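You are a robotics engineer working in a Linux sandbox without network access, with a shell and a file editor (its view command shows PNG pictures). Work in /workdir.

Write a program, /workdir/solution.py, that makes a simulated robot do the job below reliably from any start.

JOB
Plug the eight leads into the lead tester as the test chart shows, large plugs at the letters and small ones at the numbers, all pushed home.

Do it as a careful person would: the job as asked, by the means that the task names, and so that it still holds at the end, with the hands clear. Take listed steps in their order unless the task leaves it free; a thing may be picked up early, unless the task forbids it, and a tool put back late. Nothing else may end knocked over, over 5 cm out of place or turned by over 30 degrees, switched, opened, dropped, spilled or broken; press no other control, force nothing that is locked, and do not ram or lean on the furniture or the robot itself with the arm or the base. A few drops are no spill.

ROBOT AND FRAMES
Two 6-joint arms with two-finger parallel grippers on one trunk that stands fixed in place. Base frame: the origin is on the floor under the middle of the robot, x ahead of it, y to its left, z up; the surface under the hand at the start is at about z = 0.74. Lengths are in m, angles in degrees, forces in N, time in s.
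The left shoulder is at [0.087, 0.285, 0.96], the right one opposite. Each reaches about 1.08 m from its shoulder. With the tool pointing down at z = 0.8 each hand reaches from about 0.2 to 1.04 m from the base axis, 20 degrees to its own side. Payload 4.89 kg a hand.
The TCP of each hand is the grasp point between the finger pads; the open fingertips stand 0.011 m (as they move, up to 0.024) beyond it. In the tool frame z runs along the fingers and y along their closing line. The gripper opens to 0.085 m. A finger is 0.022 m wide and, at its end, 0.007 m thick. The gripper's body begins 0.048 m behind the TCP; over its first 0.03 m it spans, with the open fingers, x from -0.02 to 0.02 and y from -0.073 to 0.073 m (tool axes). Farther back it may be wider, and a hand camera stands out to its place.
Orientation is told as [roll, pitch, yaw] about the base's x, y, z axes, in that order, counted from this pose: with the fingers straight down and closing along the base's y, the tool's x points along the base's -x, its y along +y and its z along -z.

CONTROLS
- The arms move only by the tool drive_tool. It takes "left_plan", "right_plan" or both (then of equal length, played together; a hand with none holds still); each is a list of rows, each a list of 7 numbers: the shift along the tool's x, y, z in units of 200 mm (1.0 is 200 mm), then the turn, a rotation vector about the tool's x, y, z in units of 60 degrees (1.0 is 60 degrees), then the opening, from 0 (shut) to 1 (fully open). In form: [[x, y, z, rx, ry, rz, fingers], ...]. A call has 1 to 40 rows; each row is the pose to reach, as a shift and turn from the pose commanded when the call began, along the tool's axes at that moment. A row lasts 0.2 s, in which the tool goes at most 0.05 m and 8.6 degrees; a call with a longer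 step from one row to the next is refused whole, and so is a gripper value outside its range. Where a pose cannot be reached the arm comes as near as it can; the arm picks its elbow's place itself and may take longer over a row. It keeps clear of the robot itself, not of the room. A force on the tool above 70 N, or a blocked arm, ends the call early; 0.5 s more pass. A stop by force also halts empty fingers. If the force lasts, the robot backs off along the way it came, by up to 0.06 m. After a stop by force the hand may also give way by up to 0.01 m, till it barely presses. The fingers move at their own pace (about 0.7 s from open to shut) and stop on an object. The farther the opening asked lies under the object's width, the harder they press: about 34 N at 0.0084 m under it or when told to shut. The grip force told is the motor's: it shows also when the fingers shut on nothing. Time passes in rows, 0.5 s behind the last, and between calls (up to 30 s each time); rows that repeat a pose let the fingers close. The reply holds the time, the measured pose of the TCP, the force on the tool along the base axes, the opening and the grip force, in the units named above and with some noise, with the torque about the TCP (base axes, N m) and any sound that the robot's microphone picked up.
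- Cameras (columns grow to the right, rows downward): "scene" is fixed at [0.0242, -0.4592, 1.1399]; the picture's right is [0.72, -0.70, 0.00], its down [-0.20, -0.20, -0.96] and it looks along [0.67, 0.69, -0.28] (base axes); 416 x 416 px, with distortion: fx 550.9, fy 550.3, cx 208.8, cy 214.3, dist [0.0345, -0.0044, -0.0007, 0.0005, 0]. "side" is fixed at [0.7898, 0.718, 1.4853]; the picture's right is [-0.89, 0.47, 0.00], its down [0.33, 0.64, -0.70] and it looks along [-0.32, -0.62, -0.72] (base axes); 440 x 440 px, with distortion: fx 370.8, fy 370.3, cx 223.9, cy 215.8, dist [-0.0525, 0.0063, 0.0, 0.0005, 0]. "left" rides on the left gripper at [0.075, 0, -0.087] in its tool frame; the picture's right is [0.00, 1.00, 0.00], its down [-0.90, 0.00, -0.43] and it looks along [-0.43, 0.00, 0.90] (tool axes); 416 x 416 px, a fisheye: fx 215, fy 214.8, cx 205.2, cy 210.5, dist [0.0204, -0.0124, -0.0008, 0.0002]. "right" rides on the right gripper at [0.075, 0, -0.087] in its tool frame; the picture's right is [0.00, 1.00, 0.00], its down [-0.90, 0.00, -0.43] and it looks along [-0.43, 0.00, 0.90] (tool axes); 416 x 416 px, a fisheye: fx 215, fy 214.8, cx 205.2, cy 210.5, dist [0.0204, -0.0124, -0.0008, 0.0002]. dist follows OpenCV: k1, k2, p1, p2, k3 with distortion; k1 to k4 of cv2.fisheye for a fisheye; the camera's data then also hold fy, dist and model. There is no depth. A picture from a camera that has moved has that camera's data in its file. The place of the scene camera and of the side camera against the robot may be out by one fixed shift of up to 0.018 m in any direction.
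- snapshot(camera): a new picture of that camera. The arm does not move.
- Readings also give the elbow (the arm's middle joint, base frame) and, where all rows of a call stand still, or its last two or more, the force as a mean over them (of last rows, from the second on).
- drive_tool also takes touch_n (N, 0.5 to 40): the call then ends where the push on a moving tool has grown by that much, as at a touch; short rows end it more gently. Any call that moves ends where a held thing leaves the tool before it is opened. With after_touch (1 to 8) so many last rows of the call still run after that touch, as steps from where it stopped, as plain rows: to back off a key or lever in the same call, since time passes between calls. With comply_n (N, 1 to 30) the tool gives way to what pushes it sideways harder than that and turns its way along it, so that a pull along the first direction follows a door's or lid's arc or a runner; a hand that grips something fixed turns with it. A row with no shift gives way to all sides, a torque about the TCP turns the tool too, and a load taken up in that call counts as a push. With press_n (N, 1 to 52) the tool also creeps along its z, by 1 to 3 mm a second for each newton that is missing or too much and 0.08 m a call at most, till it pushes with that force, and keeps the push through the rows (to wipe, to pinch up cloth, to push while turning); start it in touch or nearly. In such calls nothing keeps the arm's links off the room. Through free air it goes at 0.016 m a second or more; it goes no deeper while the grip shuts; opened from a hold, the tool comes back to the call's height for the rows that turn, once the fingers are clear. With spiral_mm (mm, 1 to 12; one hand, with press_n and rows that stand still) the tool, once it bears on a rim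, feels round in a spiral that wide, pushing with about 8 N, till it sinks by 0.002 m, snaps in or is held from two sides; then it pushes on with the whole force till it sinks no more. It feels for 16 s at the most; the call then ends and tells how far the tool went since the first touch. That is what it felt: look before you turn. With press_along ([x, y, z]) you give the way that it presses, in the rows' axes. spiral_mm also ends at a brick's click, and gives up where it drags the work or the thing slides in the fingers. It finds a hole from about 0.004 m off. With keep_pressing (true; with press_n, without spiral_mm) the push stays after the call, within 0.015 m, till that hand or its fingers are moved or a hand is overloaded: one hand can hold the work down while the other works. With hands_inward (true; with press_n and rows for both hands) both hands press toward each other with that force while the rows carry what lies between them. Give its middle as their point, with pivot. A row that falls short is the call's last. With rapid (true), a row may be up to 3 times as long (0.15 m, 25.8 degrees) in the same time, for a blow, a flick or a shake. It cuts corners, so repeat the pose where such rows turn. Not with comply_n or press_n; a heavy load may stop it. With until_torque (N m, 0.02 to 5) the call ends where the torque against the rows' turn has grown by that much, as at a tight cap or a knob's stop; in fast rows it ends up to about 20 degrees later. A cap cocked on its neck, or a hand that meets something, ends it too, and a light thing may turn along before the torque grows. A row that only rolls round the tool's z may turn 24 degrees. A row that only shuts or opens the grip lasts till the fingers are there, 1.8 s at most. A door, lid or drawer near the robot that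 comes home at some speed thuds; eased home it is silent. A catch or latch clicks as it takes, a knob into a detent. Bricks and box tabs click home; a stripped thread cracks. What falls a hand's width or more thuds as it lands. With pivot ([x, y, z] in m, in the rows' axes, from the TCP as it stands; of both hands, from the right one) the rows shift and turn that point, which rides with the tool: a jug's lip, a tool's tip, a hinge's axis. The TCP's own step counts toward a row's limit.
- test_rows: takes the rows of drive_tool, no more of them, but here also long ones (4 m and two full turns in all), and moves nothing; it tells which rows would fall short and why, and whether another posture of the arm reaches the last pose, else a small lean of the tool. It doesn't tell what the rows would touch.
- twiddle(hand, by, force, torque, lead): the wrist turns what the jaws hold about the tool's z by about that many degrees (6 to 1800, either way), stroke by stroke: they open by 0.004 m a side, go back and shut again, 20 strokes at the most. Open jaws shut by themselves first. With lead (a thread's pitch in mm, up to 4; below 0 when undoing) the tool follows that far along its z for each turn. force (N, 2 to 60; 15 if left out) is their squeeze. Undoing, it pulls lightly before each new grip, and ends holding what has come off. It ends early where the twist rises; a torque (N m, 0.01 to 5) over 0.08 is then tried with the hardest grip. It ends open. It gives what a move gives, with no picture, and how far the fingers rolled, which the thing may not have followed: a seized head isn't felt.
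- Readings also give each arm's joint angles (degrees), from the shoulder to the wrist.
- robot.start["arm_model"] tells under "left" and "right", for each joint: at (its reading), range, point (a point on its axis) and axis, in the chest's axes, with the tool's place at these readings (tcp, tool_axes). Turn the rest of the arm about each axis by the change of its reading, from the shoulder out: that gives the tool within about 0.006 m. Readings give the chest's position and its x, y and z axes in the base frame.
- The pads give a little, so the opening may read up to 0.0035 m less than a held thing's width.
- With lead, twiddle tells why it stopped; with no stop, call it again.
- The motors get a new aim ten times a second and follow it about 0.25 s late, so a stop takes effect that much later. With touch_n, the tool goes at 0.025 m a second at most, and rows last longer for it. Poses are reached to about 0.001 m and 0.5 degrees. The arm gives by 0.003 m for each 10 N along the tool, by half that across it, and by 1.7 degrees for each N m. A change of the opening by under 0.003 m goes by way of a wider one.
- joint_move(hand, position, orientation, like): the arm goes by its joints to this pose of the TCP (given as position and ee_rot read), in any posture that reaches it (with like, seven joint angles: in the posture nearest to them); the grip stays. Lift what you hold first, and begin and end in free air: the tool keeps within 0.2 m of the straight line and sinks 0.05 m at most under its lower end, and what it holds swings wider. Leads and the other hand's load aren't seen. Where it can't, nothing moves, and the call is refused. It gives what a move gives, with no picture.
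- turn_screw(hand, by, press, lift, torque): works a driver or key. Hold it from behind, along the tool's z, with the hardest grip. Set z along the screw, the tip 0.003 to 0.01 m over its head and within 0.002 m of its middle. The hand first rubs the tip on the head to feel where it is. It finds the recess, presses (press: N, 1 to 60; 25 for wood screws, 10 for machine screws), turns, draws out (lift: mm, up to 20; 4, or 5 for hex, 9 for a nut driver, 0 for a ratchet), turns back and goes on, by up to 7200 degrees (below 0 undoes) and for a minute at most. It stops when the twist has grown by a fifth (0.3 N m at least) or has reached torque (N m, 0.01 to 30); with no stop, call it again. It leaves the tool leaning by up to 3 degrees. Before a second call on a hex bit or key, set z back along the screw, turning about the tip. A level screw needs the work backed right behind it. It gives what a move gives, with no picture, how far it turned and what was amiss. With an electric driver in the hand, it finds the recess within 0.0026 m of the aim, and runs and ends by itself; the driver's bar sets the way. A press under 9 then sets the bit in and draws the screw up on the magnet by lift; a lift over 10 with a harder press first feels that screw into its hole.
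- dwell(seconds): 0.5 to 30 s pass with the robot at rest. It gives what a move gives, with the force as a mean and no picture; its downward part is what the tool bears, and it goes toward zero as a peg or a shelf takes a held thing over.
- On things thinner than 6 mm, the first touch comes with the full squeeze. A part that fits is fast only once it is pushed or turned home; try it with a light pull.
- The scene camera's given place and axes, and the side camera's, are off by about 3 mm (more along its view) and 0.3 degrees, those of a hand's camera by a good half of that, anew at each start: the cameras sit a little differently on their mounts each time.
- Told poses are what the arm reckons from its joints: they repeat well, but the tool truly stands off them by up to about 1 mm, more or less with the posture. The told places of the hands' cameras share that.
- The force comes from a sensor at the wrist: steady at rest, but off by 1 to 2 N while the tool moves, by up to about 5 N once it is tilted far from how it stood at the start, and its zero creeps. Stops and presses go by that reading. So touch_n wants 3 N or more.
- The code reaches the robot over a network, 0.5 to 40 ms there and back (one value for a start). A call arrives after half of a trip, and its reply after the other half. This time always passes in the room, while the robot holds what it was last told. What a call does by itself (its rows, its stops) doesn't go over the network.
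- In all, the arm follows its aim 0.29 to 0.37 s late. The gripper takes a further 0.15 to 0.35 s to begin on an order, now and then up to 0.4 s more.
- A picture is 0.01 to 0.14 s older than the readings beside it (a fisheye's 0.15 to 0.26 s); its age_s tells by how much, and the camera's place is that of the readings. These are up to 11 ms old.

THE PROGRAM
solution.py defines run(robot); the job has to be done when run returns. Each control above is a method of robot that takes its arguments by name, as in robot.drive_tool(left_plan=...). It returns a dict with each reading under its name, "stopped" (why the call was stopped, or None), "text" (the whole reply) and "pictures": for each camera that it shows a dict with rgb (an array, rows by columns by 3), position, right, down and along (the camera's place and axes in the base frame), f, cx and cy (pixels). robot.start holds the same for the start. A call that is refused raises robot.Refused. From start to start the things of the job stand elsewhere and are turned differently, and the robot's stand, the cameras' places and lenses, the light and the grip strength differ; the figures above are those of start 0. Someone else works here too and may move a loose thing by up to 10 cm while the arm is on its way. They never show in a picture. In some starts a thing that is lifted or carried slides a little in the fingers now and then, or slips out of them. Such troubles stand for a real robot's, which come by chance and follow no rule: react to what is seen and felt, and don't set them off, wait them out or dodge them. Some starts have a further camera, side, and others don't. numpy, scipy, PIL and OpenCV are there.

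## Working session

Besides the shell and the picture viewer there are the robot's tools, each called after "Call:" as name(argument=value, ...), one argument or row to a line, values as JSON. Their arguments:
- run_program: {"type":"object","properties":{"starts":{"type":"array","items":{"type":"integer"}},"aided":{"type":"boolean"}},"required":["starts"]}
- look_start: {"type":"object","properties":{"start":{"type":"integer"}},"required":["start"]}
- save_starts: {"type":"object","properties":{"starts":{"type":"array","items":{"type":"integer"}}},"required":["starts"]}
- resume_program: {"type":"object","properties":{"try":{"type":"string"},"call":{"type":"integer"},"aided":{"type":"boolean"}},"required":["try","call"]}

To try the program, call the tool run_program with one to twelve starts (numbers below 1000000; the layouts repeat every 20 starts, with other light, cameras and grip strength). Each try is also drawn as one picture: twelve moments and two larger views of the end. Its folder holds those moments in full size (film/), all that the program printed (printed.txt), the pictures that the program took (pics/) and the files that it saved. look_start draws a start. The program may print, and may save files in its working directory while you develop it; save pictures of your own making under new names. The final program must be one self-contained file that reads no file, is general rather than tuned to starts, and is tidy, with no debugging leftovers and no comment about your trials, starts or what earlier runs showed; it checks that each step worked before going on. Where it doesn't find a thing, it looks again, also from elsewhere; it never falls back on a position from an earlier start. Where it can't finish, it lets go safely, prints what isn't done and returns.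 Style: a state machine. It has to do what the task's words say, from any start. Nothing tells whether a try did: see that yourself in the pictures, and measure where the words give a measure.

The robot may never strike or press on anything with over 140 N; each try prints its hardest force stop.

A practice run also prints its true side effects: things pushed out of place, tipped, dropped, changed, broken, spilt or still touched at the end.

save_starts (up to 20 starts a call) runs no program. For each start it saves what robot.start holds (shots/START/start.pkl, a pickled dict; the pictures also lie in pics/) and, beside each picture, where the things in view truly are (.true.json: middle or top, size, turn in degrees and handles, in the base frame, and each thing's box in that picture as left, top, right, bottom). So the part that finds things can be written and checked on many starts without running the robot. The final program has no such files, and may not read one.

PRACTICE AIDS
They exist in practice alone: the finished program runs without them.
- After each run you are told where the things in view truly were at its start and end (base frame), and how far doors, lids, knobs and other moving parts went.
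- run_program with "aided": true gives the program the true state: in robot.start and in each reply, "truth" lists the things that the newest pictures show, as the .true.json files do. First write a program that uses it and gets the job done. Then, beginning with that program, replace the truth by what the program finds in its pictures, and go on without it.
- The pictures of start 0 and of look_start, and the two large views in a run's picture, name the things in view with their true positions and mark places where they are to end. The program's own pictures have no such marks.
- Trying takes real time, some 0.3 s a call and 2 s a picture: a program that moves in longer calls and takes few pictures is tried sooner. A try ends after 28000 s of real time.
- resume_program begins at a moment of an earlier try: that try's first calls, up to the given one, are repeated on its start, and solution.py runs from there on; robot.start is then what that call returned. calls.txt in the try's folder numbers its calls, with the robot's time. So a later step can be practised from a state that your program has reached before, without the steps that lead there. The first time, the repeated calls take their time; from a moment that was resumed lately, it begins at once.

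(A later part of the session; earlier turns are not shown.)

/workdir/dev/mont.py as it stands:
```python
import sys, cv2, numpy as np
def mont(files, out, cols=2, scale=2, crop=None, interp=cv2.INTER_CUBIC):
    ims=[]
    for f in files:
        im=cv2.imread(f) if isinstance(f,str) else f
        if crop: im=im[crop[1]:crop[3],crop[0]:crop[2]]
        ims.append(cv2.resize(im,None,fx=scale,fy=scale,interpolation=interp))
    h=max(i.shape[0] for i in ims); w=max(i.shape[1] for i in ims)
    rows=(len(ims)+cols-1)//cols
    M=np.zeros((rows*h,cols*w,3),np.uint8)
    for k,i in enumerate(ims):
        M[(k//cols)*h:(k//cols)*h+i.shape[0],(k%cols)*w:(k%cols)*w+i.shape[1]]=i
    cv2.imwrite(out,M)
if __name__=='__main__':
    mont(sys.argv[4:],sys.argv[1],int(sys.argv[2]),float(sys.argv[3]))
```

```bash
cd /workdir; cat src/b_tester.py src/c_chart.py; cat dev/dbg.py
```

```text
# ---------------------------------------------------------------- the tester

# The tester's frame lies on the table under the middle of the lower row, with "ahead" into the sockets.
SOCKETS = 8
PITCH = 0.038
TESTER_HALF = 0.159
TESTER_DEPTH = 0.102
FACE = {"large": 0.0, "small": 0.034}
SOCKET_HEIGHT = {"large": 0.0212, "small": 0.0674}
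TIER_HEIGHT = {"large": 0.0447, "small": 0.0927}
HOLE = {"large": (0.0092, 0.015), "small": (0.0076, 0.0106)}
LABEL_AHEAD = 0.0154
LABELS = {"large": "ABCDEFGH", "small": "12345678"}
# Each sign as strokes through points of a 9 x 9 grid, a point being two digits: rightward, downward.
STROKES = {"A": "084088 2666", "B": "0060726304 0464858768080400", "C": "82603012041638688786",
           "D": "0050728476580800", "E": "80000888 0474", "F": "800008 0474", "G": "8260301204163868868555",
           "H": "0008 8088 0484", "1": "024048 0888", "2": "022060820708 0888", "3": "012060826334 346486682807",
           "4": "68600686", "5": "70100453856828 2807", "6": "71603003062868866404", "7": "00804438",
           "8": "3412306072548668280634 3454"}
MOUNT_SPREAD = np.array([0.002] * 3 + [0.0035] * 3)


def socket_place(kind, index):
    return np.array([FACE[kind], ((SOCKETS - 1) / 2 - index) * PITCH, SOCKET_HEIGHT[kind]])


def label_place(kind, index):
    return socket_place(kind, index) * [1, 1, 0] + [LABEL_AHEAD, 0, TIER_HEIGHT[kind]]


def drawn_sign(sign):
    """A sign as large as on the tester, at half a millimetre a pixel."""
    ink = np.zeros((164, 196), np.uint8)
    pitch = [12.0 if sign.isalpha() else 8.5, 13.5]
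    strokes = [np.int32((np.reshape([int(c) for c in stroke], (-1, 2)) - 4) * pitch + [98, 82])
               for stroke in STROKES[sign].split()]
    return cv2.resize(np.float32(cv2.polylines(ink, strokes, False, 1, 24)), (49, 41), interpolation=cv2.INTER_AREA)


def spot_tester(view):
    """The tester's rough frame, from the two dark label strips on its tiers; None if they don't show."""
    step = 0.002
    ahead, left = span(0.0175, step), span(TESTER_HALF, step)
    strip = 1 - soft_box(ahead, left, 0.0235, 0.312, step)
    for index in range(SOCKETS):
        strip += 0.55 * soft_box(ahead, left - socket_place("large", index)[1], 0.016, 0.013, step)
    middle = view.position + (view.axes[2] - 0.3 * view.axes[1]) * (view.position[2] - TABLE)
    grid = span(0.42, step)

    def search(yaw):
        frame = Frame([middle[0], middle[1], TABLE], turned(yaw))
        score = sum(cv2.matchTemplate(
            view.sample(frame.at(grid[:, None] + FACE[kind] + LABEL_AHEAD, grid[None], TIER_HEIGHT[kind]), view.grey),
            strip, cv2.TM_CCOEFF_NORMED) for kind in FACE) / 2
        _, top, _, (col, row) = cv2.minMaxLoc(score)
        return top, Frame(frame.at(grid[row + len(ahead) // 2], grid[col + len(left) // 2]), frame.axes)

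    _, frame = max((search(yaw) for yaw in range(-60, 61, 3)), key=lambda found: found[0])
    score, frame = max((search(frame.yaw + d) for d in span(2, 0.5)), key=lambda found: found[0])
    return frame if score > 0.5 else None


def spot_socket(view, tester, kind, index, reach=0.008):
    """The pixel of an empty socket that shows near its expected place, or None."""
    step = 0.0005
    socket = Frame(tester.world(socket_place(kind, index)), tester.axes)
    sight = socket.local(view.position)
    if -sight[0] < 0.3 * np.linalg.norm(sight):
        return None
    blur = 0.8 * np.linalg.norm(sight) / view.focal[0]
    up, left = span(0.0125, step), span(0.0155, step)
    template = (soft_box(up, left, 0.0156, 0.0211, blur) - soft_box(up, left, 0.020, 0.0255, blur)
                - soft_box(up, left, *HOLE[kind], blur))
    seen = view.sample(socket.at(0, span(0.0155 + reach, step)[None], span(0.0125 + reach, step)[:, None]), view.grey)
    score, (up, left) = best_match(seen, template)
    return view.project(socket.at(0, left * step, up * step)) if score > 0.78 else None


def spot_label(view, tester, kind, index, reach=0.008):
    """The pixel of a socket's letter or number that shows near its expected place, or None."""
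    step = 0.0005
    label = Frame(tester.world(label_place(kind, index)), tester.axes)
    sight = label.local(view.position)
    if sight[2] < 0.4 * np.linalg.norm(sight):
        return None
    blur = 0.9 * np.linalg.norm(sight) / view.focal[0] / step
    template = cv2.GaussianBlur(drawn_sign(LABELS[kind][index]), (0, 0), blur, borderType=cv2.BORDER_CONSTANT)
    seen = view.sample(label.at(-span(0.010 + reach, step)[:, None], -span(0.012 + reach, step)[None]), view.grey)
    score, (back, right) = best_match(seen, template)
    return view.project(label.at(-back * step, -right * step)) if score > 0.75 else None


def spot_marks(view, tester):
    """The empty sockets and the labels that show: each one's place on the tester, its pixel, and how sure that is."""
    marks = [(place(kind, index), spot(view, tester, kind, index), spread)
             for place, spot, spread in ((socket_place, spot_socket, 0.3), (label_place, spot_label, 1.0))
             for kind in FACE for index in range(SOCKETS)]
    return [mark for mark in marks if mark[1] is not None]


def fit_tester(sightings, tester, mount):
    """Fits the tester's frame and the camera's mount to marks seen in views; None if they don't agree."""
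    def unpack(x):
        return Frame(tester.origin + [*x[:2], 0], turned(tester.yaw + math.degrees(x[2]))), mount + x[3:]

    def misses(x):
        frame, trial = unpack(x)
        out = []
        for view, marks in sightings:
            view.remount(trial)
            out += [(view.project(frame.world(place)) - pixel) / spread for place, pixel, spread in marks]
        return np.concatenate([np.ravel(out), trial / MOUNT_SPREAD])

    if sum(len(marks) >= 4 for _, marks in sightings) < 2:
        return None
    fit = least_squares(misses, np.zeros(9), loss="soft_l1", x_scale=0.001)
    dbg('FIT', [len(marks) for _, marks in sightings], unpack(fit.x)[0].origin.round(4), round(unpack(fit.x)[0].yaw, 2), (unpack(fit.x)[1] * 1000).round(1), np.median(np.abs(fit.fun)).round(2))
    return unpack(fit.x) if np.median(np.abs(fit.fun)) < 0.8 else None


# ---------------------------------------------------------------- the chart

SIGN_COLUMN = {"large": 0.315, "small": 0.585}   # right of a cell's swatch, as a share of the cell's width
CELLS = np.array([(column, row) for column in range(2) for row in range(4)], np.float32)


def sign_shape(ink):
    """A sign's ink, brought to a common place and size."""
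    m = cv2.moments(ink)
    grid = span(2.4, 0.15).astype(np.float32)
    x = m["m10"] / m["m00"] + grid * math.sqrt(m["mu20"] / m["m00"])
    y = m["m01"] / m["m00"] + grid * math.sqrt(m["mu02"] / m["m00"])
    shape = cv2.GaussianBlur(cv2.remap(ink, *np.meshgrid(np.float32(x), np.float32(y)), cv2.INTER_LINEAR), (0, 0), 1.0)
    shape -= shape.mean()
    return shape.ravel() / np.linalg.norm(shape)


def find_swatches(sheet):
    """The map from (column, row) of the chart's cells to their swatches' pixels in an upright picture."""
    darkest = sheet.min(2)
    paper = cv2.morphologyEx(cv2.GaussianBlur(darkest, (0, 0), 1), cv2.MORPH_CLOSE, np.ones((31, 21)))
    solid = cv2.morphologyEx(np.uint8(darkest < 0.75 * paper), cv2.MORPH_OPEN, np.ones((7, 29)))
    _, _, boxes, middles = cv2.connectedComponentsWithStats(solid)
    spots = [middle for (_, _, wide, high, area), middle in zip(boxes, middles)
             if 42 < wide < 100 and area < 0.33 * wide ** 2 and area > 0.6 * wide * high]
    best, best_miss = None, 2.5
    for chosen in itertools.islice(itertools.combinations(sorted(spots, key=lambda p: p[0]), len(CELLS)), 4000):
        chosen = np.float32(sorted(chosen[:4], key=lambda p: p[1]) + sorted(chosen[4:], key=lambda p: p[1]))
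        grid, _ = cv2.findHomography(CELLS, chosen)
        if grid is not None:
            miss = np.abs(cv2.perspectiveTransform(CELLS[None], grid)[0] - chosen).max()
            if miss < best_miss:
                best, best_miss = grid, miss
    return best


def read_chart(view, tester):
    """Reads the chart behind the tester.

    Returns the paper's colour and, for each lead, its colour relative to the paper and its two sockets;
    None if the chart isn't legible in this view.
    """
    stand = Frame(tester.at(0.17, 0, 0.12), turned(heading(view.axes[2:].T), 15))
    sheet = view.sample(stand.at(0, -span(0.36, 0.001)[None], -span(0.18, 0.001)[:, None]))
    grid = find_swatches(sheet)
    if grid is None:
        return None

    def cut(cell, right, down, half_wide, half_high):
        places = np.stack(np.meshgrid(right + span(half_wide, 0.005), down + span(half_high, 0.022)), -1) + cell
        pixels = np.float32(cv2.perspectiveTransform(places, grid))
        return cv2.remap(sheet, pixels[..., 0], pixels[..., 1], cv2.INTER_LINEAR)

    papers = np.array([np.median(cut(cell, 0.46, 0.2, 0.02, 0.25), (0, 1)) for cell in CELLS])
    if papers.sum(1).min() < 0.6 * papers.sum(1).max():
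        return None
    colours = np.array([np.median(cut(cell, 0, 0, 0.12, 0.06), (0, 1)) for cell in CELLS]) / papers
    sockets = {}
    for kind, signs in LABELS.items():
        shapes = []
        for cell in CELLS:
            grey = cut(cell, SIGN_COLUMN[kind], 0.19, 0.11, 0.44).mean(2)
            dark, light = np.percentile(grey, [3, 85])
            shapes.append(sign_shape(np.float32(np.clip((light - grey) / (light - dark + 1) - 0.3, 1e-6, 0.6))))
        likeness = np.array(shapes) @ np.array([sign_shape(drawn_sign(sign)) for sign in signs]).T
        rows, columns = linear_sum_assignment(-likeness)
        dbg('   signs', likeness[rows, columns].min().round(2))
        if likeness[rows, columns].min() < 0.6:
            return None
        sockets[kind] = columns.tolist()
    return np.median(papers, 0), colours, sockets


import pickle as _pk, time as _tm
_log = open('log.txt', 'w', buffering=1)
def dbg(*a): print(*a, file=_log)
class Logged:
    def __init__(self, robot):
        self._r = robot; self.start = robot.start; self.Refused = robot.Refused; self.n = 0; self.last = {}
    def __getattr__(self, name):
        def call(**kw):
            t0 = _tm.time()
            r = getattr(self._r, name)(**kw)
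            self.n += 1
            if name == 'snapshot':
                d = dict(r); d['last'] = self.last; d['hand'] = DEBUG.get('state', lambda: None)()
                _pk.dump(d, open(f'v_{self.n:04d}.pkl', 'wb'))
                dbg(f'  [{self.n}] snap {kw["camera"]}')
            elif 't' in r:
                self.last = {k: v for k, v in r.items() if k not in ('pictures', 'truth', 'text')}
                s = 'left' if 'left_plan' in kw or kw.get('hand') == 'left' or name == 'dwell' else 'right'
                o = {k: v for k, v in kw.items() if not k.endswith('plan')}
                dbg(f"  [{self.n}] t={r['t']} ({_tm.time()-t0:.0f}s) {s[0]} n={len(kw.get(s+'_plan', []))} {o or ''} p={r[s+'_position']} r={r[s+'_ee_rot']} F={r.get(s+'_mean force', r[s+'_ft_force'])} w={r[s+'_width']} {r.get('heard', '')} {r['stopped'] or ''}")
            return r
        return call
DEBUG = {}
```

```bash
cd /workdir; cat src/d_plugs.py
```

```text
# ---------------------------------------------------------------- the plugs

# A plug's frame lies in the middle of its body, with "ahead" toward the nose. Sizes: length, width, height.
BODY = {"large": np.array([0.026, 0.020, 0.015]), "small": np.array([0.022, 0.015, 0.012])}
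NOSE = {"large": np.array([0.010, 0.014, 0.008]), "small": np.array([0.008, 0.009, 0.0065])}
BOOT = np.array([0.010, 0.007, 0.007])
TABLE_COLOUR = np.array([0.72, 0.55, 0.44])     # relative to a plug's white
SIGHT_RADIUS = 0.2                              # plugs are looked for this far round the point under the camera
DISTINCT = 0.94                                 # the likeness of a plug that shows plainly
SQUARE = np.array([(0.5, -0.5, -0.5), (0.5, 0.5, -0.5), (0.5, 0.5, 0.5), (0.5, -0.5, 0.5)])
BOX = np.array([np.roll(SQUARE, axis, 1) for axis in range(3)])      # one face across each axis


def plug_boxes(kind):
    """Middles and sizes of a plug's nose, body and boot."""
    sizes = np.array([NOSE[kind], BODY[kind], BOOT])
    return np.outer((sizes[:, 0] + BODY[kind][0]) / 2 * [1, 0, -1], [1, 0, 0]), sizes


class Sight:
    """A view prepared for finding plugs.

    Its whiteness is 0 on the table, lit or shaded, and about 1 on a plug; `taken` marks all that isn't bare table.
    """

    def __init__(self, view, white):
        self.view = view
        self.colour = np.float32(view.rgb / white)
        red, green, blue = cv2.split(cv2.GaussianBlur(self.colour, (0, 0), 1.2) + 1e-3)
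        wood = np.float32((0.45 * red < blue) & (blue < 0.84 * red) & (blue < 0.97 * green) & (green < 0.93 * red)
                          & (view.clear > 0))
        wood = cv2.erode(wood, np.ones((3, 3)))

        def on_table(values):
            total = sum(weight * cv2.GaussianBlur(np.dstack([values * wood, wood]), (0, 0), blur)
                        for weight, blur in ((1, 7), (0.02, 30))) + 1e-6
            return total[..., 0] / total[..., 1]

        tint, self.light = np.minimum(on_table(blue / red), 0.85), on_table(red)
        strongest = np.where(view.rgb.max(2) > 250, self.colour[..., 0], self.colour.max(2))
        self.whiteness = np.clip((self.colour.min(2) - tint * strongest) / (1.35 * (1 - tint) * self.light), 0, 2)
        table = np.dstack([np.ones_like(red), on_table(green / red), tint])
        off_colour = np.linalg.norm(np.cross(cv2.GaussianBlur(self.colour, (0, 0), 0.9), table), axis=2)
        dark = 1 - red / cv2.morphologyEx(red, cv2.MORPH_CLOSE, np.ones((9, 9)))
        self.taken = np.float32((off_colour > 0.14 * self.light) | (dark > 0.2))


class Patch:
    """The surroundings of a point in a sight, as a small pinhole picture."""

    def __init__(self, sight, point, half=0.036):
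        view = sight.view
        self.eye = view.position
        self.distance = np.linalg.norm(point - self.eye)
        along = (point - self.eye) / self.distance
        right = np.cross(view.axes[1], along)
        right /= np.linalg.norm(right)
        self.axes = np.array([right, np.cross(along, right), along])
        self.step = max(0.0008, 0.9 * self.distance / view.focal[0])
        grid = span(half, self.step)
        pixels = np.stack(np.meshgrid(grid, grid), -1)
        points = point + pixels @ self.axes[:2]
        self.pixels = pixels.reshape(-1, 2)
        self.whiteness = view.sample(points, sight.whiteness).ravel()
        self.colour = view.sample(points, sight.colour).reshape(-1, 3)
        self.clear = view.sample(points, view.clear).ravel() > 0

    def project(self, points):
        q = (points - self.eye) @ self.axes.T
        return q[..., :2] / q[..., 2:] * self.distance

    def draw(self, kind, frame, pixels, blur=1.0):
        """A plug's share of each pixel: that of its white faces across each of its axes, and that of its boot."""
        middles, sizes = plug_boxes(kind)
        eye = frame.local(self.eye)
        facing = np.where(eye > middles, 1, -1)
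        corners = self.project(frame.world(middles[:, None, None] + BOX * (sizes * facing)[:, None, None]))
        inward = (np.roll(corners, -1, 2) - corners) @ [[0, -1], [1, 0]] * facing.prod(1)[:, None, None, None]
        inward /= np.linalg.norm(inward, axis=-1, keepdims=True) * 1.15 * blur * self.step
        edges = np.tanh(np.float32(inward) @ np.float32(pixels.T) - np.float32((corners * inward).sum(-1))[..., None])
        nose, body, boot = (np.maximum(edges[:, :, 0] + edges[:, :, 2], 0)
                            * np.maximum(edges[:, :, 1] + edges[:, :, 3], 0) / 4)

        def over(front, back):
            return back * np.maximum(1 - front.sum(0), 0)

        if eye[0] < -BODY[kind][0] / 2:
            return over(boot, body + 0.85 * over(body, nose)), boot.sum(0)
        white = 0.85 * nose + over(nose, body) if eye[0] > BODY[kind][0] / 2 else body + 0.85 * over(body, nose)
        return white, over(white, boot).sum(0)

    def zone(self, kind, frame):
        """The pixels on and closely round a plug."""
        return self.draw(kind, frame, self.pixels, 0.003 / self.step)[0].sum(0) > 0.04


def shading(frame, eye):
    """How bright a plug's faces usually are."""
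    return 0.65 + 0.35 * np.sign(frame.local(eye)) * frame.axes[2]


class Plug:
    """A plug as fitted to patches. Its pose is (x, y, z, yaw, pitch, roll)."""

    def __init__(self, kind, pose, patches, spread):
        """`spread` tells how far each figure of the pose may lie from the given one; 0 keeps it."""
        self.kind, self.pose = kind, np.array(pose, float)
        spread = np.array(spread, float)
        first, free = self.pose.copy(), spread > 0
        self.likeness, self.miss, self.colour = 0.0, np.inf, np.zeros(3)
        for _ in range(2):
            zones = [patch.zone(kind, self.frame) & patch.clear for patch in patches]
            if min(zone.sum() for zone in zones) < 100:
                return

            def misses(x):
                self.pose[free] = first[free] + (x - 10) * spread[free]
                return np.concatenate([np.subtract(*self.compare(*pair)) for pair in zip(patches, zones)] + [0.15 * (x - 10)])

            fit = least_squares(misses, 10 + (self.pose - first)[free] / spread[free], loss="soft_l1", f_scale=0.15,
                                diff_step=0.001, xtol=2e-4, ftol=2e-4, max_nfev=20)
        self.miss = float(np.abs(misses(fit.x)).mean())
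        self.likeness = min(np.corrcoef(*self.compare(*pair))[0, 1] for pair in zip(patches, zones))
        self.colour = np.mean([self.boot_colour(patch) for patch in patches], 0)

    @property
    def frame(self):
        return Frame(self.pose[:3], turned(*self.pose[3:]))

    def compare(self, patch, zone):
        """The whiteness as seen and as drawn, each face of the drawing about as bright as it is seen."""
        frame = self.frame
        faces, seen = patch.draw(self.kind, frame, patch.pixels[zone])[0], patch.whiteness[zone]
        usual = shading(frame, patch.eye)
        seen = seen / max(seen @ (usual @ faces) / (np.sum((usual @ faces) ** 2) + 1e-6), 0.55)
        return seen, np.linalg.solve(faces @ faces.T + 3 * np.eye(3), faces @ seen + 3 * usual) @ faces

    def boot_colour(self, patch):
        faces, boot = patch.draw(self.kind, self.frame, patch.pixels, 1.5)
        top = faces[np.argmax(shading(self.frame, patch.eye))]
        return np.average(patch.colour, 0, boot ** 6 + 1e-20) / np.average(patch.colour, 0, top ** 6 + 1e-20)


def likely_poses(patch, point):
    """For each kind, how well the best pose lying flat near the point suits the patch, and that pose."""
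    margin = int(0.008 / patch.step)
    side = math.isqrt(len(patch.pixels))
    pixels = patch.pixels.reshape(side, side, 2)[margin:-margin, margin:-margin]
    seen = (patch.whiteness * patch.clear).reshape(side, side)
    for kind in BODY:
        middle = patch.eye + (point - patch.eye) * (TABLE + BODY[kind][2] / 2 - patch.eye[2]) / (point - patch.eye)[2]
        tries = []
        for yaw in range(-180, 180, 12):
            frame = Frame(middle, turned(yaw))
            drawn = shading(frame, patch.eye) @ patch.draw(kind, frame, pixels.reshape(-1, 2), 1.2)[0]
            drawn = np.float32(drawn.reshape(pixels.shape[:2]))
            zone = np.float32(cv2.GaussianBlur(drawn, (0, 0), 0.003 / patch.step) > 0.04)
            score = cv2.matchTemplate(seen, drawn, cv2.TM_CCOEFF_NORMED, mask=zone)
            _, top, _, (col, row) = cv2.minMaxLoc(np.nan_to_num(score, nan=0, posinf=0, neginf=0))
            ray = middle - patch.eye + (np.array([col, row]) - margin) * patch.step @ patch.axes[:2]
            tries.append((top, [*(patch.eye + ray * (middle - patch.eye)[2] / ray[2]), yaw, 0, 0]))
        yield kind, *max(tries)


def white_spots(sight, tester):
    """Points on the table, off the tester, where something white of a plug's size lies."""
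    step = 0.002
    grid = span(SIGHT_RADIUS, step)
    points = Frame([*sight.view.position[:2], TABLE + 0.007], turned()).at(grid[:, None], grid[None])
    white = sight.view.sample(points, np.minimum(sight.whiteness, 1) * sight.view.clear)
    blob = cv2.GaussianBlur(white, (0, 0), 0.004 / step)
    wide = cv2.blur(np.float32(white > 0.4), (35, 35))
    local = tester.local(points)
    off_tester = (local[..., 0] < -0.03) | (np.abs(local[..., 1]) > TESTER_HALF + 0.008)
    peaks = (blob == cv2.dilate(blob, np.ones((7, 7)))) & (blob > 0.5) & (wide < 0.55) & off_tester
    return points[peaks & (np.hypot(grid[:, None], grid[None]) < SIGHT_RADIUS)]


def lead_of(colour, colours):
    """Which of the chart's colours a boot has, allowing for shade and for blur with the table; None if none."""
    shade, blend = np.linspace(0.5, 1.15, 14)[:, None, None, None], np.linspace(0, 0.35, 8)[:, None, None]
    miss = np.linalg.norm(shade * (colours + blend * (TABLE_COLOUR - colours)) - colour, axis=-1).min((0, 1))
    return int(np.argmin(miss)) if miss.min() < 0.11 else None


def find_plugs(sight, tester, colours):
    """The plugs that lie on the table under the camera, by (lead, kind)."""
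    found = {}
    for spot in white_spots(sight, tester):
        patch = Patch(sight, spot)
        kind, score, pose = max(likely_poses(patch, spot), key=lambda likely: likely[1])
        if score < 0.65:
            continue
        plug = Plug(kind, pose, [patch], [0.003, 0.003, 0, 10, 0, 0])
        key = lead_of(plug.colour, colours) if plug.likeness > 0.8 else None, kind
        dbg('    spot', (tester.local(spot)[:2] * 1000).astype(int), kind, round(score, 2), round(plug.likeness, 2), np.round(plug.colour, 2), key[0], round(plug.pose[3] - tester.yaw))
        if key[0] is not None and (key not in found or found[key].likeness < plug.likeness):
            found[key] = plug
    return found


# ---------------------------------------------------------------- where to lay the leads

LANES = list(itertools.product(range(-64, 65, 8), (0.155, 0.17, 0.185, 0.2)))   # degrees off square, and length


class Ground:
    """A map of the table in front of the tester: where something was last seen lying."""

    STEP = 0.003

    def __init__(self, tester):
        self.frame = Frame(tester.at(-0.15), tester.axes)
        self.points = self.frame.at(span(0.33, self.STEP)[:, None], span(0.6, self.STEP)[None], 0.002)
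        self.taken = np.ones(self.points.shape[:2], bool)
        self.on_table = [tester.at(0, side * (TESTER_HALF + 0.04)) for side in (-1, 1)]

    def update(self, sight):
        view = sight.view
        shown = np.linalg.norm(self.points - view.position, axis=-1) < 1.5 * (view.position[2] - TABLE)
        shown &= view.sample(self.points, view.clear) > 0
        self.taken[shown] = view.sample(self.points, sight.taken)[shown] > 0.4

    def cells(self, points):
        """(Column, row) of each point."""
        size = np.array(self.taken.shape[::-1])
        return np.int32(np.clip(self.frame.local(np.array(points))[..., 1::-1] / self.STEP + size / 2, 0, size - 1))

    def room(self, points, without=()):
        """How much bare table surrounds each point, once the wires given are lifted off."""
        free = np.uint8(~self.taken)
        for wire in without:
            cv2.polylines(free, [self.cells(wire)], False, 1, int(0.05 / self.STEP))
        inside = cv2.fillConvexPoly(np.zeros_like(free), cv2.convexHull(self.cells(self.on_table)), 1)
        room = np.minimum(cv2.distanceTransform(free, cv2.DIST_L2, 3) * self.STEP,
                          (cv2.distanceTransform(inside, cv2.DIST_L2, 3) * self.STEP + 0.02) * inside)
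        cells = self.cells(points)
        return room[cells[..., 1], cells[..., 0]]


def loose_wire(plugs):
    """Points along a loose lead, as far as its plugs tell: the wire runs straight back from each."""
    legs = [plug.frame.at(np.linspace(0.01, -0.15 if plug.kind == "large" else -0.105, 9)) for plug in plugs]
    return np.concatenate(legs[:1] + [leg[::-1] for leg in legs[1:]])


def laid_wire(gate, angle, length):
    """Points along a lead that was lowered down a lane to its socket, the small plug last. It bellies to the left."""
    ahead = [0, -0.037, -0.072, -0.1, -0.075 - 0.3 * length, 0.02 - length, 0.005 - length, -length]
    left = np.array([0, 8, 40, 72, 75, 45, 5, -22]) / 1e3 + np.array([0, 6, 9, 8, 6, 5, 3, 3]) / 1e4 * angle
    between = np.arange(0, 7.1, 0.5)
    return Frame(gate.origin, turned(gate.yaw + angle)).at(*(np.interp(between, range(8), x) for x in (ahead, left)))


def nearness(paths, points, reach):
    """For each path, how near it comes to any of the points: 1 on one, fading beyond the reach."""
    gaps = np.linalg.norm(paths[:, :, None, :2] - np.reshape(points, (-1, 3))[:, :2], axis=-1)
    return np.exp(-(gaps.min((1, 2), initial=1.0) / reach) ** 2)


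def plan_lanes(tester, gates, seen, ground, handicaps):
    """Which lead to plug in next and down which lane, so that all in all the fewest plugs get covered.

    `gates` holds the place before the large socket of each lead that is still loose.
    """
    loose = {lead: [seen[lead, kind] for kind in FACE if (lead, kind) in seen] for lead in gates}
    loose_wires = {lead: loose_wire(plugs) for lead, plugs in loose.items() if plugs}
    waiting = [plug.pose[:3] for (lead, _), plug in seen.items() if lead not in gates]
    angles = np.array(LANES)[:, 0]
    own, clash = {}, collections.defaultdict(float)
    for lead, gate in gates.items():
        wires = np.array([laid_wire(gate, *lane) for lane in LANES])
        ends = wires[:, -1:]
        ahead, left, _ = tester.local(ends[:, 0]).T
        room = ground.room(wires[:, -2:], loose_wires.values()).mean(1)
        under_loops = np.maximum(np.minimum(ahead + 0.17, TESTER_HALF + 0.08 - np.abs(left)), 0)
        own[lead] = (((angles + 250 * tester.local(gate.origin)[1]) / 45) ** 2 + (under_loops / 0.025) ** 2
                     + (np.maximum(0.035 - room, 0) / 0.016) ** 2
                     + 6 * nearness(ends, waiting, 0.04) + 0.5 * nearness(wires, waiting, 0.02))
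        for other in loose_wires.keys() - {lead}:
            clash[lead, other] += 0.8 * nearness(wires, loose_wires[other], 0.015)
            clash[lead, other] += 2 * nearness(ends, loose_wires[other], 0.025)
            for plug in loose[other]:
                place = plug.pose[:3]
                clash[lead, other] += (8 if plug.kind == "large" else 0.6) * nearness(wires, place, 0.028)
                clash[lead, other] += 4 * nearness(ends, place, 0.035) + 12 * nearness(wires[:, :1], place, 0.035)

    def first(leads, lead):
        costs = own[lead] + sum(clash[lead, other] for other in leads - {lead})
        return costs.min() + least(leads - {lead}), LANES[np.argmin(costs)]

    @functools.cache
    def least(leads):
        return min((first(leads, lead)[0] for lead in leads), default=0)

    lead = min(gates, key=lambda lead: first(frozenset(gates), lead)[0] + handicaps[lead])
    DEBUG['plan'] = first(frozenset(gates), lead)[0], first(frozenset(gates), lead)[0] - least(frozenset(gates) - {lead})
    return lead, first(frozenset(gates), lead)[1]
```

```bash
cd /workdir/dev; cat seq.py; cat lv.py; grep -n "^==" ../runs/016_start45/log.txt | grep -n "inspect" | head -30
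```

```text
# seq.py run state[,state] [cols scale] [from to] : montage of the pictures taken in these states
from lv import *
import re
def shots(run):
    st=None; out=[]
    for l in open(f'/workdir/runs/{run}/log.txt'):
        if l.startswith('=='): st=l[3:].strip()
        m=re.match(r'\s+\[(\d+)\] snap',l)
        if m: out.append((int(m.group(1)),st))
    return out
if __name__=='__main__':
    run=sys.argv[1]; sel=sys.argv[2].split(','); cols=int(sys.argv[3]); sc=float(sys.argv[4])
    lo,hi=(int(sys.argv[5]),int(sys.argv[6])) if len(sys.argv)>6 else (0,1e9)
    crop=eval(sys.argv[7]) if len(sys.argv)>7 else (0,0,416,416)
    ims=[]
    for n,st in shots(run):
        if (st.split()[0] in sel or str(n) in sel or sel==['all']) and lo<=n<=hi:
            im=np.ascontiguousarray(bgr(load(run,n))[crop[1]:crop[3],crop[0]:crop[2]])
            im=cv2.resize(np.uint8(255*(im/255)**0.8),None,fx=sc,fy=sc,interpolation=cv2.INTER_CUBIC)
            cv2.putText(im,f'{n} '+re.sub(r"[(),']",'',st),(3,13),0,0.45,(0,255,255),1,cv2.LINE_AA); ims.append(im)
    print(len(ims)); mont(ims,sys.argv[8] if len(sys.argv)>8 else '/workdir/v/a.png',cols,1)
import sys,pickle,glob,time; sys.path.insert(0,'/workdir/dev')
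from mont import mont
DEBUG={}
def dbg(*a): pass
for _f in sorted(glob.glob('/workdir/src/[a-e]_*.py')): exec(compile(open(_f).read(),_f,'exec'))
def load(run,n,mount=None):
    r=pickle.load(open(f'/workdir/runs/{run}/v_{n:04d}.pkl','rb'))
    if mount is None:
        if r.get('hand'): mount=r['hand']['mount'][list(r['pictures'])[0]]
        else: mount=pickle.load(open(f'/workdir/runs/{run}/fit.pkl','rb'))[2]
    v=View(list(r['pictures'].values())[0],mount); v.r=r
    return v
def bgr(v): return np.ascontiguousarray(v.rgb[::-1,::-1,::-1]).astype(np.uint8)
def tester_of(run):
    o,y,_=pickle.load(open(f'/workdir/runs/{run}/fit.pkl','rb')); return Frame(o,turned(y))
11:102:== inspect (2, 'large')
20:162:== inspect (3, 'large')
29:220:== inspect (7, 'large')
38:305:== inspect (5, 'large')
43:344:== inspect (0, 'large')
52:397:== inspect (4, 'large')
61:451:== inspect (1, 'large')
70:503:== inspect (6, 'large')
79:558:== inspect (5, 'large')
84:599:== inspect (5, 'large')
89:639:== inspect (5, 'large')
94:662:== inspect (6, 'small')
103:700:== inspect (1, 'small')
112:736:== inspect (4, 'small')
121:773:== inspect (0, 'small')
130:810:== inspect (7, 'small')
139:843:== inspect (3, 'small')
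148:876:== inspect (2, 'small')
```

```bash
cd /workdir/dev; python seq.py 016_start45 inspect 6 0.8 0 330 "(60,20,356,316)"
```

```text
28
```

View /workdir/v/a.png

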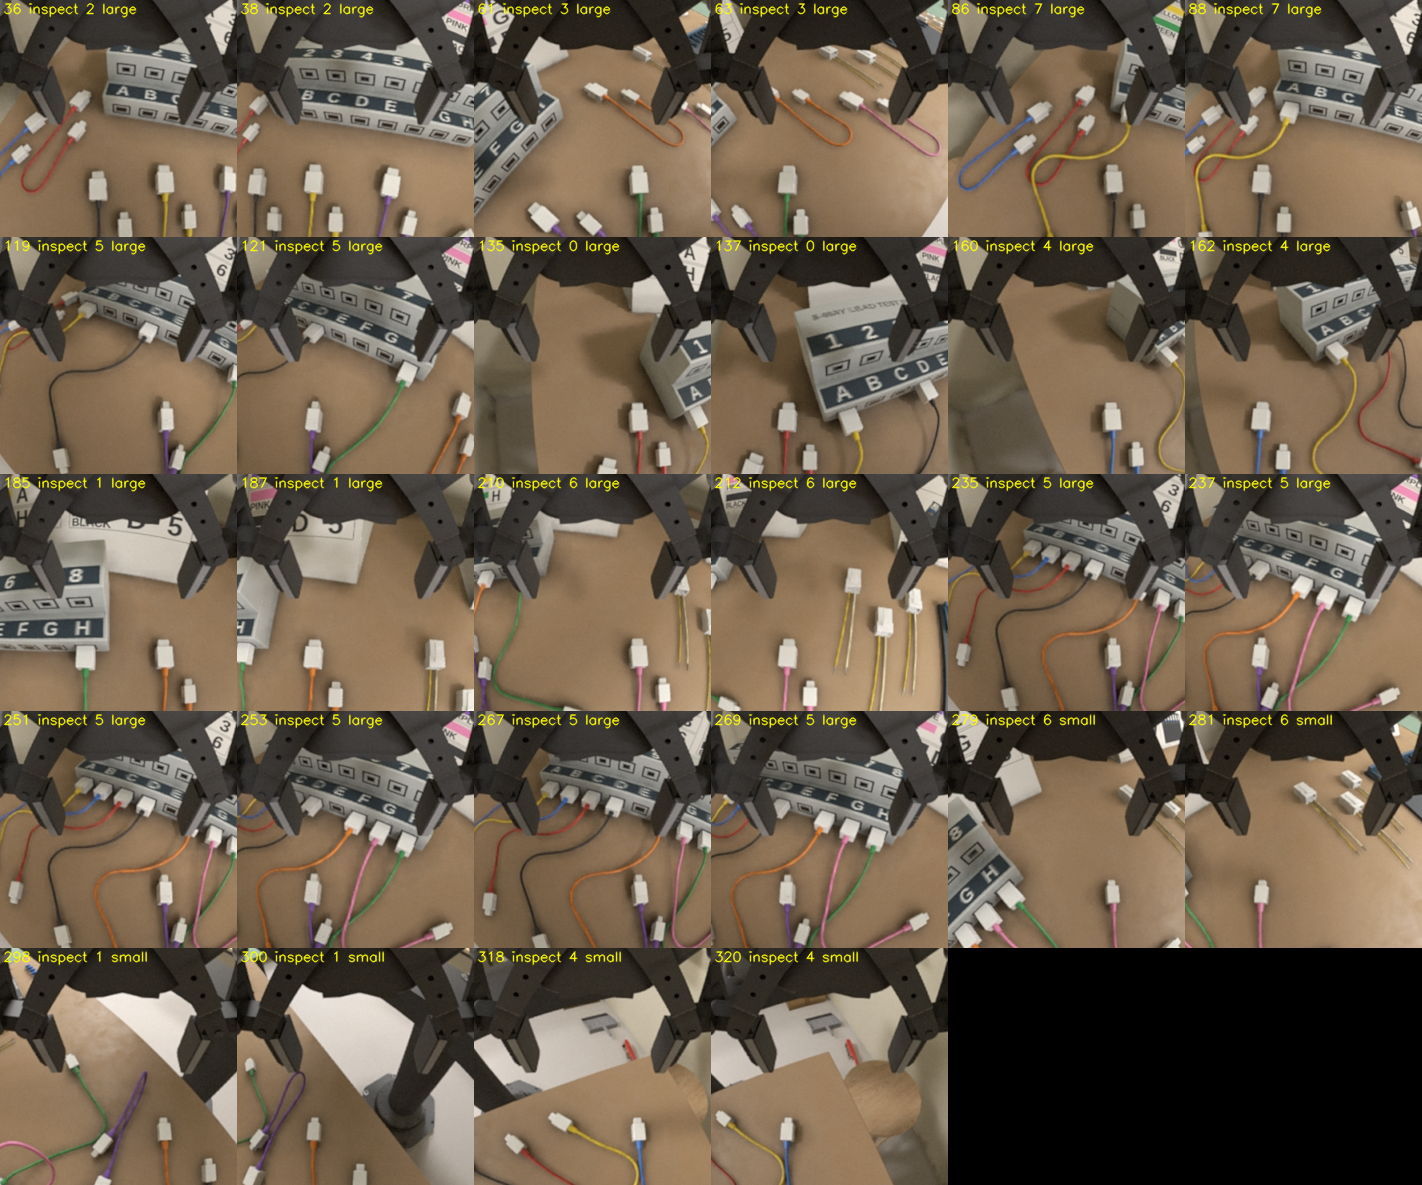

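```bash
cd /workdir; sed -n 305,325p runs/016_start45/log.txt | cut -c1-200; sed -n 558,575p runs/016_start45/log.txt | cut -c1-200
```

```text
== inspect (5, 'large')
  [118] t=239.9 (3s) l n=8  p=[0.5154, 0.1496, 0.8679] r=[0.1, 0.2, 37.4] F=[-0.18, -1.68, 0.42] w=0.0847  
  [119] snap left
  [120] t=241.8 (2s) l n=5  p=[0.5822, 0.0619, 0.8676] r=[0.1, 0.2, 37.4] F=[-0.16, -1.7, 0.48] w=0.0847  
  [121] snap left
    fit [0.5272 0.0915 0.7485] [35. -5. 24.] 0.948 [0.41 0.28 0.51]
== grasp (5, 'large')
  [122] t=243.6 (2s) l n=5  p=[0.5244, 0.0892, 0.8696] r=[-0.1, 0.2, 34.7] F=[-0.68, -1.4, 0.22] w=0.0269  
  [123] t=244.7 (1s) l n=2  p=[0.524, 0.09, 0.7992] r=[0.0, 0.2, 34.7] F=[-0.4, -2.3, 1.1] w=0.0269  
  [124] t=246.8 (2s) l n=7 {'touch_n': 4} p=[0.5243, 0.0895, 0.7695] r=[-0.1, 0.2, 34.7] F=[-0.1, -1.3, 0.3] w=0.0269  
  [125] t=248.1 (2s) l n=1  p=[0.5243, 0.0895, 0.7695] r=[-0.1, 0.2, 34.7] F=[-0.23, -1.39, 0.34] w=0.0168  
== let_go (5, 'large')
  [126] t=249.3 (1s) l n=1  p=[0.5243, 0.0895, 0.7695] r=[-0.1, 0.2, 34.7] F=[-0.26, -1.35, 0.47] w=0.028  
  [127] t=251.2 (2s) l n=6  p=[0.5239, 0.0894, 0.9001] r=[-0.1, 0.2, 34.7] F=[-0.4, -1.8, 0.6] w=0.028  
== choose (5, 'large')
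  [128] t=253.3 (2s) l n=7  p=[0.5287, 0.2684, 0.9028] r=[0.1, 0.0, 0.2] F=[-0.34, -0.83, 0.22] w=0.0851  
  [129] snap left
    spot [-213  191] small 0.98 0.99 [0.78 0.66 0.19] 2 -149
    spot [-227   30] small 0.96 0.99 [0.22 0.2  0.19] 7 -135
    spot [-88 267] small 0.97 0.99 [0.35 0.49 0.82] 4 -34
    spot [-30 265] large 0.96 0.99 [0.36 0.48 0.79] 4 -35
== inspect (5, 'large')
  [234] t=481.9 (3s) l n=8  p=[0.5154, 0.1496, 0.8675] r=[-0.2, -0.1, 35.9] F=[-0.47, -1.8, 0.82] w=0.0851  
  [235] snap left
  [236] t=483.7 (1s) l n=5  p=[0.5805, 0.0602, 0.8674] r=[0.0, -0.1, 35.9] F=[0.13, -2.39, 0.82] w=0.0851  
  [237] snap left
    fit [0.5263 0.0925 0.75  ] [34. -6. 24.] 0.946 [0.43 0.3  0.53]
== grasp (5, 'large')
  [238] t=485.6 (1s) l n=5  p=[0.5232, 0.09, 0.8689] r=[-0.2, -0.1, 34.1] F=[-0.13, -1.66, 0.51] w=0.0269  
  [239] t=486.7 (1s) l n=2  p=[0.5231, 0.0904, 0.7993] r=[0.0, 0.0, 34.1] F=[-0.2, -1.7, 1.1] w=0.0269  
  [240] t=488.8 (2s) l n=7 {'touch_n': 4} p=[0.5236, 0.0904, 0.7691] r=[-0.1, 0.0, 34.1] F=[-0.4, -1.8, 1.4] w=0.0269  
  [241] t=489.8 (1s) l n=1  p=[0.5236, 0.0904, 0.7691] r=[-0.1, 0.0, 34.1] F=[-0.33, -1.73, 1.46] w=0.0168  
== let_go (5, 'large')
  [242] t=491.1 (1s) l n=1  p=[0.5236, 0.0904, 0.7691] r=[-0.1, 0.0, 34.1] F=[-0.32, -1.63, 1.55] w=0.028  
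  [243] t=493.0 (1s) l n=6  p=[0.5233, 0.0905, 0.9004] r=[-0.1, 0.0, 34.1] F=[-0.1, -2.2, 0.6] w=0.028  
== choose (5, 'large')
  [244] t=495.0 (1s) l n=7  p=[0.5285, 0.269, 0.9027] r=[-0.1, 0.2, -0.1] F=[0.16, -1.54, 1.13] w=0.0851  
  [245] snap left
    spot [-297  158] large 0.66 0.69 [0.22 0.22 0.22] None 34
```

```bash
cd /workdir/dev; python seq.py 016_start45 all 5 1.0 55 122 "(50,120,366,416)"; grep -n -A22 "== present (4, 'small')" ../runs/016_start51/log.txt | cut -c1-220; grep -n -A12 "== present (2, 'small')" ../runs/016_start51/log.txt | cut -c1-220
```

```text
23
810:== present (4, 'small')
811-  [380] t=791.1 (11s) r n=10 {'touch_n': 6} p=[0.6096, 0.1986, 0.8317] r=[0.1, -0.1, 4.8] F=[-0.51, 0.05, 0.09] w=0.0151  
812-  [381] snap right
813-    label [ 1.6 -1.4]
814-== insert (4, 'small')
815-  [382] t=792.0 (3s) r n=1  p=[0.6133, 0.1991, 0.831] r=[0.1, -0.1, 4.8] F=[0.0, 0.2, -0.1] w=0.0151  
816-  [383] t=801.8 (34s) r n=2 {'press_n': 15, 'spiral_mm': 6, 'press_along': [-1, 0, 0]} p=[0.6306, 0.1996, 0.8317] r=[-0.4, 1.5, 4.3] F=[-7.22, -0.28, -0.4] w=0.0151  stopped in row 2 (right hand): it sank and bears a
817-  [384] t=803.0 (4s) r n=3  p=[0.6178, 0.1979, 0.8304] r=[0.0, 0.2, 4.3] F=[0.0, 0.2, 0.1] w=0.0151  
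818-  [385] t=812.0 (34s) r n=2 {'press_n': 15, 'spiral_mm': 12, 'press_along': [-1, 0, 0]} p=[0.6305, 0.1997, 0.8319] r=[-0.2, 2.1, 4.3] F=[-7.67, 0.22, 0.0] w=0.0149  stopped in row 2 (right hand): it sank and bears ag
819-  [386] t=813.4 (6s) r n=4  p=[0.6135, 0.1982, 0.8302] r=[0.1, 0.0, 4.3] F=[0.2, 0.1, -0.2] w=0.0149  
820-== put_down (4, 'small')
821-  [387] t=814.5 (4s) r n=2  p=[0.6141, 0.1985, 0.8693] r=[0.1, 0.0, 4.3] F=[0.0, 0.2, 0.0] w=0.0149  
822-  [388] t=818.7 (16s) r n=18  p=[0.5279, 0.2382, 0.8697] r=[-0.1, -0.2, 154.3] F=[0.5, 0.3, -0.1] w=0.0151  
823-  [389] t=820.1 (6s) r n=4  p=[0.5095, 0.2475, 0.8703] r=[0.0, 0.0, -172.7] F=[-0.3, 0.3, 0.2] w=0.0151  
824-== put_back (4, 'small')
825-  [390] t=822.2 (7s) r n=7  p=[0.4051, 0.2958, 0.8041] r=[0.0, 0.0, -172.8] F=[0.4, 0.7, 0.1] w=0.0151  
826-  [391] t=824.7 (7s) r n=8 {'touch_n': 4} p=[0.4052, 0.2958, 0.7702] r=[0.0, 0.0, -172.8] F=[0.2, 0.6, 0.7] w=0.0151  stopped in row 8 (right hand): the force on the tool changed by as much as was asked; the commande
827-== let_go (4, 'small')
828-  [392] t=825.9 (3s) r n=1  p=[0.4052, 0.2958, 0.7701] r=[0.0, 0.0, -172.8] F=[0.07, 0.44, 0.42] w=0.0233  
829-  [393] t=827.7 (4s) r n=6  p=[0.4053, 0.2955, 0.9003] r=[0.0, 0.0, -172.8] F=[0.1, 0.1, 0.0] w=0.0233  
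830-== choose (4, 'small')
831-== find_plug (7, 'small')
832-  [394] t=832.0 (4s) r n=18  p=[0.4603, 0.2234, 0.9019] r=[0.0, -0.1, 40.7] F=[0.2, 0.4, 0.0] w=0.0852  
771:== present (2, 'small')
772-  [358] t=745.3 (10s) l n=10 {'touch_n': 6} p=[0.6167, 0.1605, 0.8304] r=[-0.1, 0.3, 4.4] F=[-0.24, -0.38, 0.38] w=0.0151  
773-  [359] snap left
774-    label [ 1.  -0.4]
775-== insert (2, 'small')
776-  [360] t=746.2 (3s) l n=1  p=[0.6201, 0.1607, 0.8307] r=[-0.1, 0.3, 4.4] F=[-0.1, -0.3, 0.0] w=0.0151  
777-  [361] t=750.0 (16s) l n=2 {'press_n': 15, 'spiral_mm': 6, 'press_along': [-1, 0, 0]} p=[0.6308, 0.1616, 0.8316] r=[0.2, 2.7, 4.2] F=[-7.26, -0.66, 2.24] w=0.0151 snap stopped in row 2 (left hand): it sank and bears
778-== let_go (2, 'small')
779-  [362] t=751.3 (3s) l n=1  p=[0.6308, 0.1617, 0.8316] r=[0.2, 2.7, 4.2] F=[-0.42, -0.48, -0.12] w=0.0233  
780-  [363] t=752.5 (2s) l n=3  p=[0.6314, 0.1616, 0.9004] r=[0.1, 0.2, 4.2] F=[-0.3, 0.2, -0.2] w=0.0233  
781-== choose (2, 'small')
782-== find_plug (4, 'small')
783-  [364] t=754.5 (2s) l n=7  p=[0.4796, 0.299, 0.9034] r=[-0.1, 0.3, -0.1] F=[-0.9, 0.13, -0.07] w=0.0852  
```

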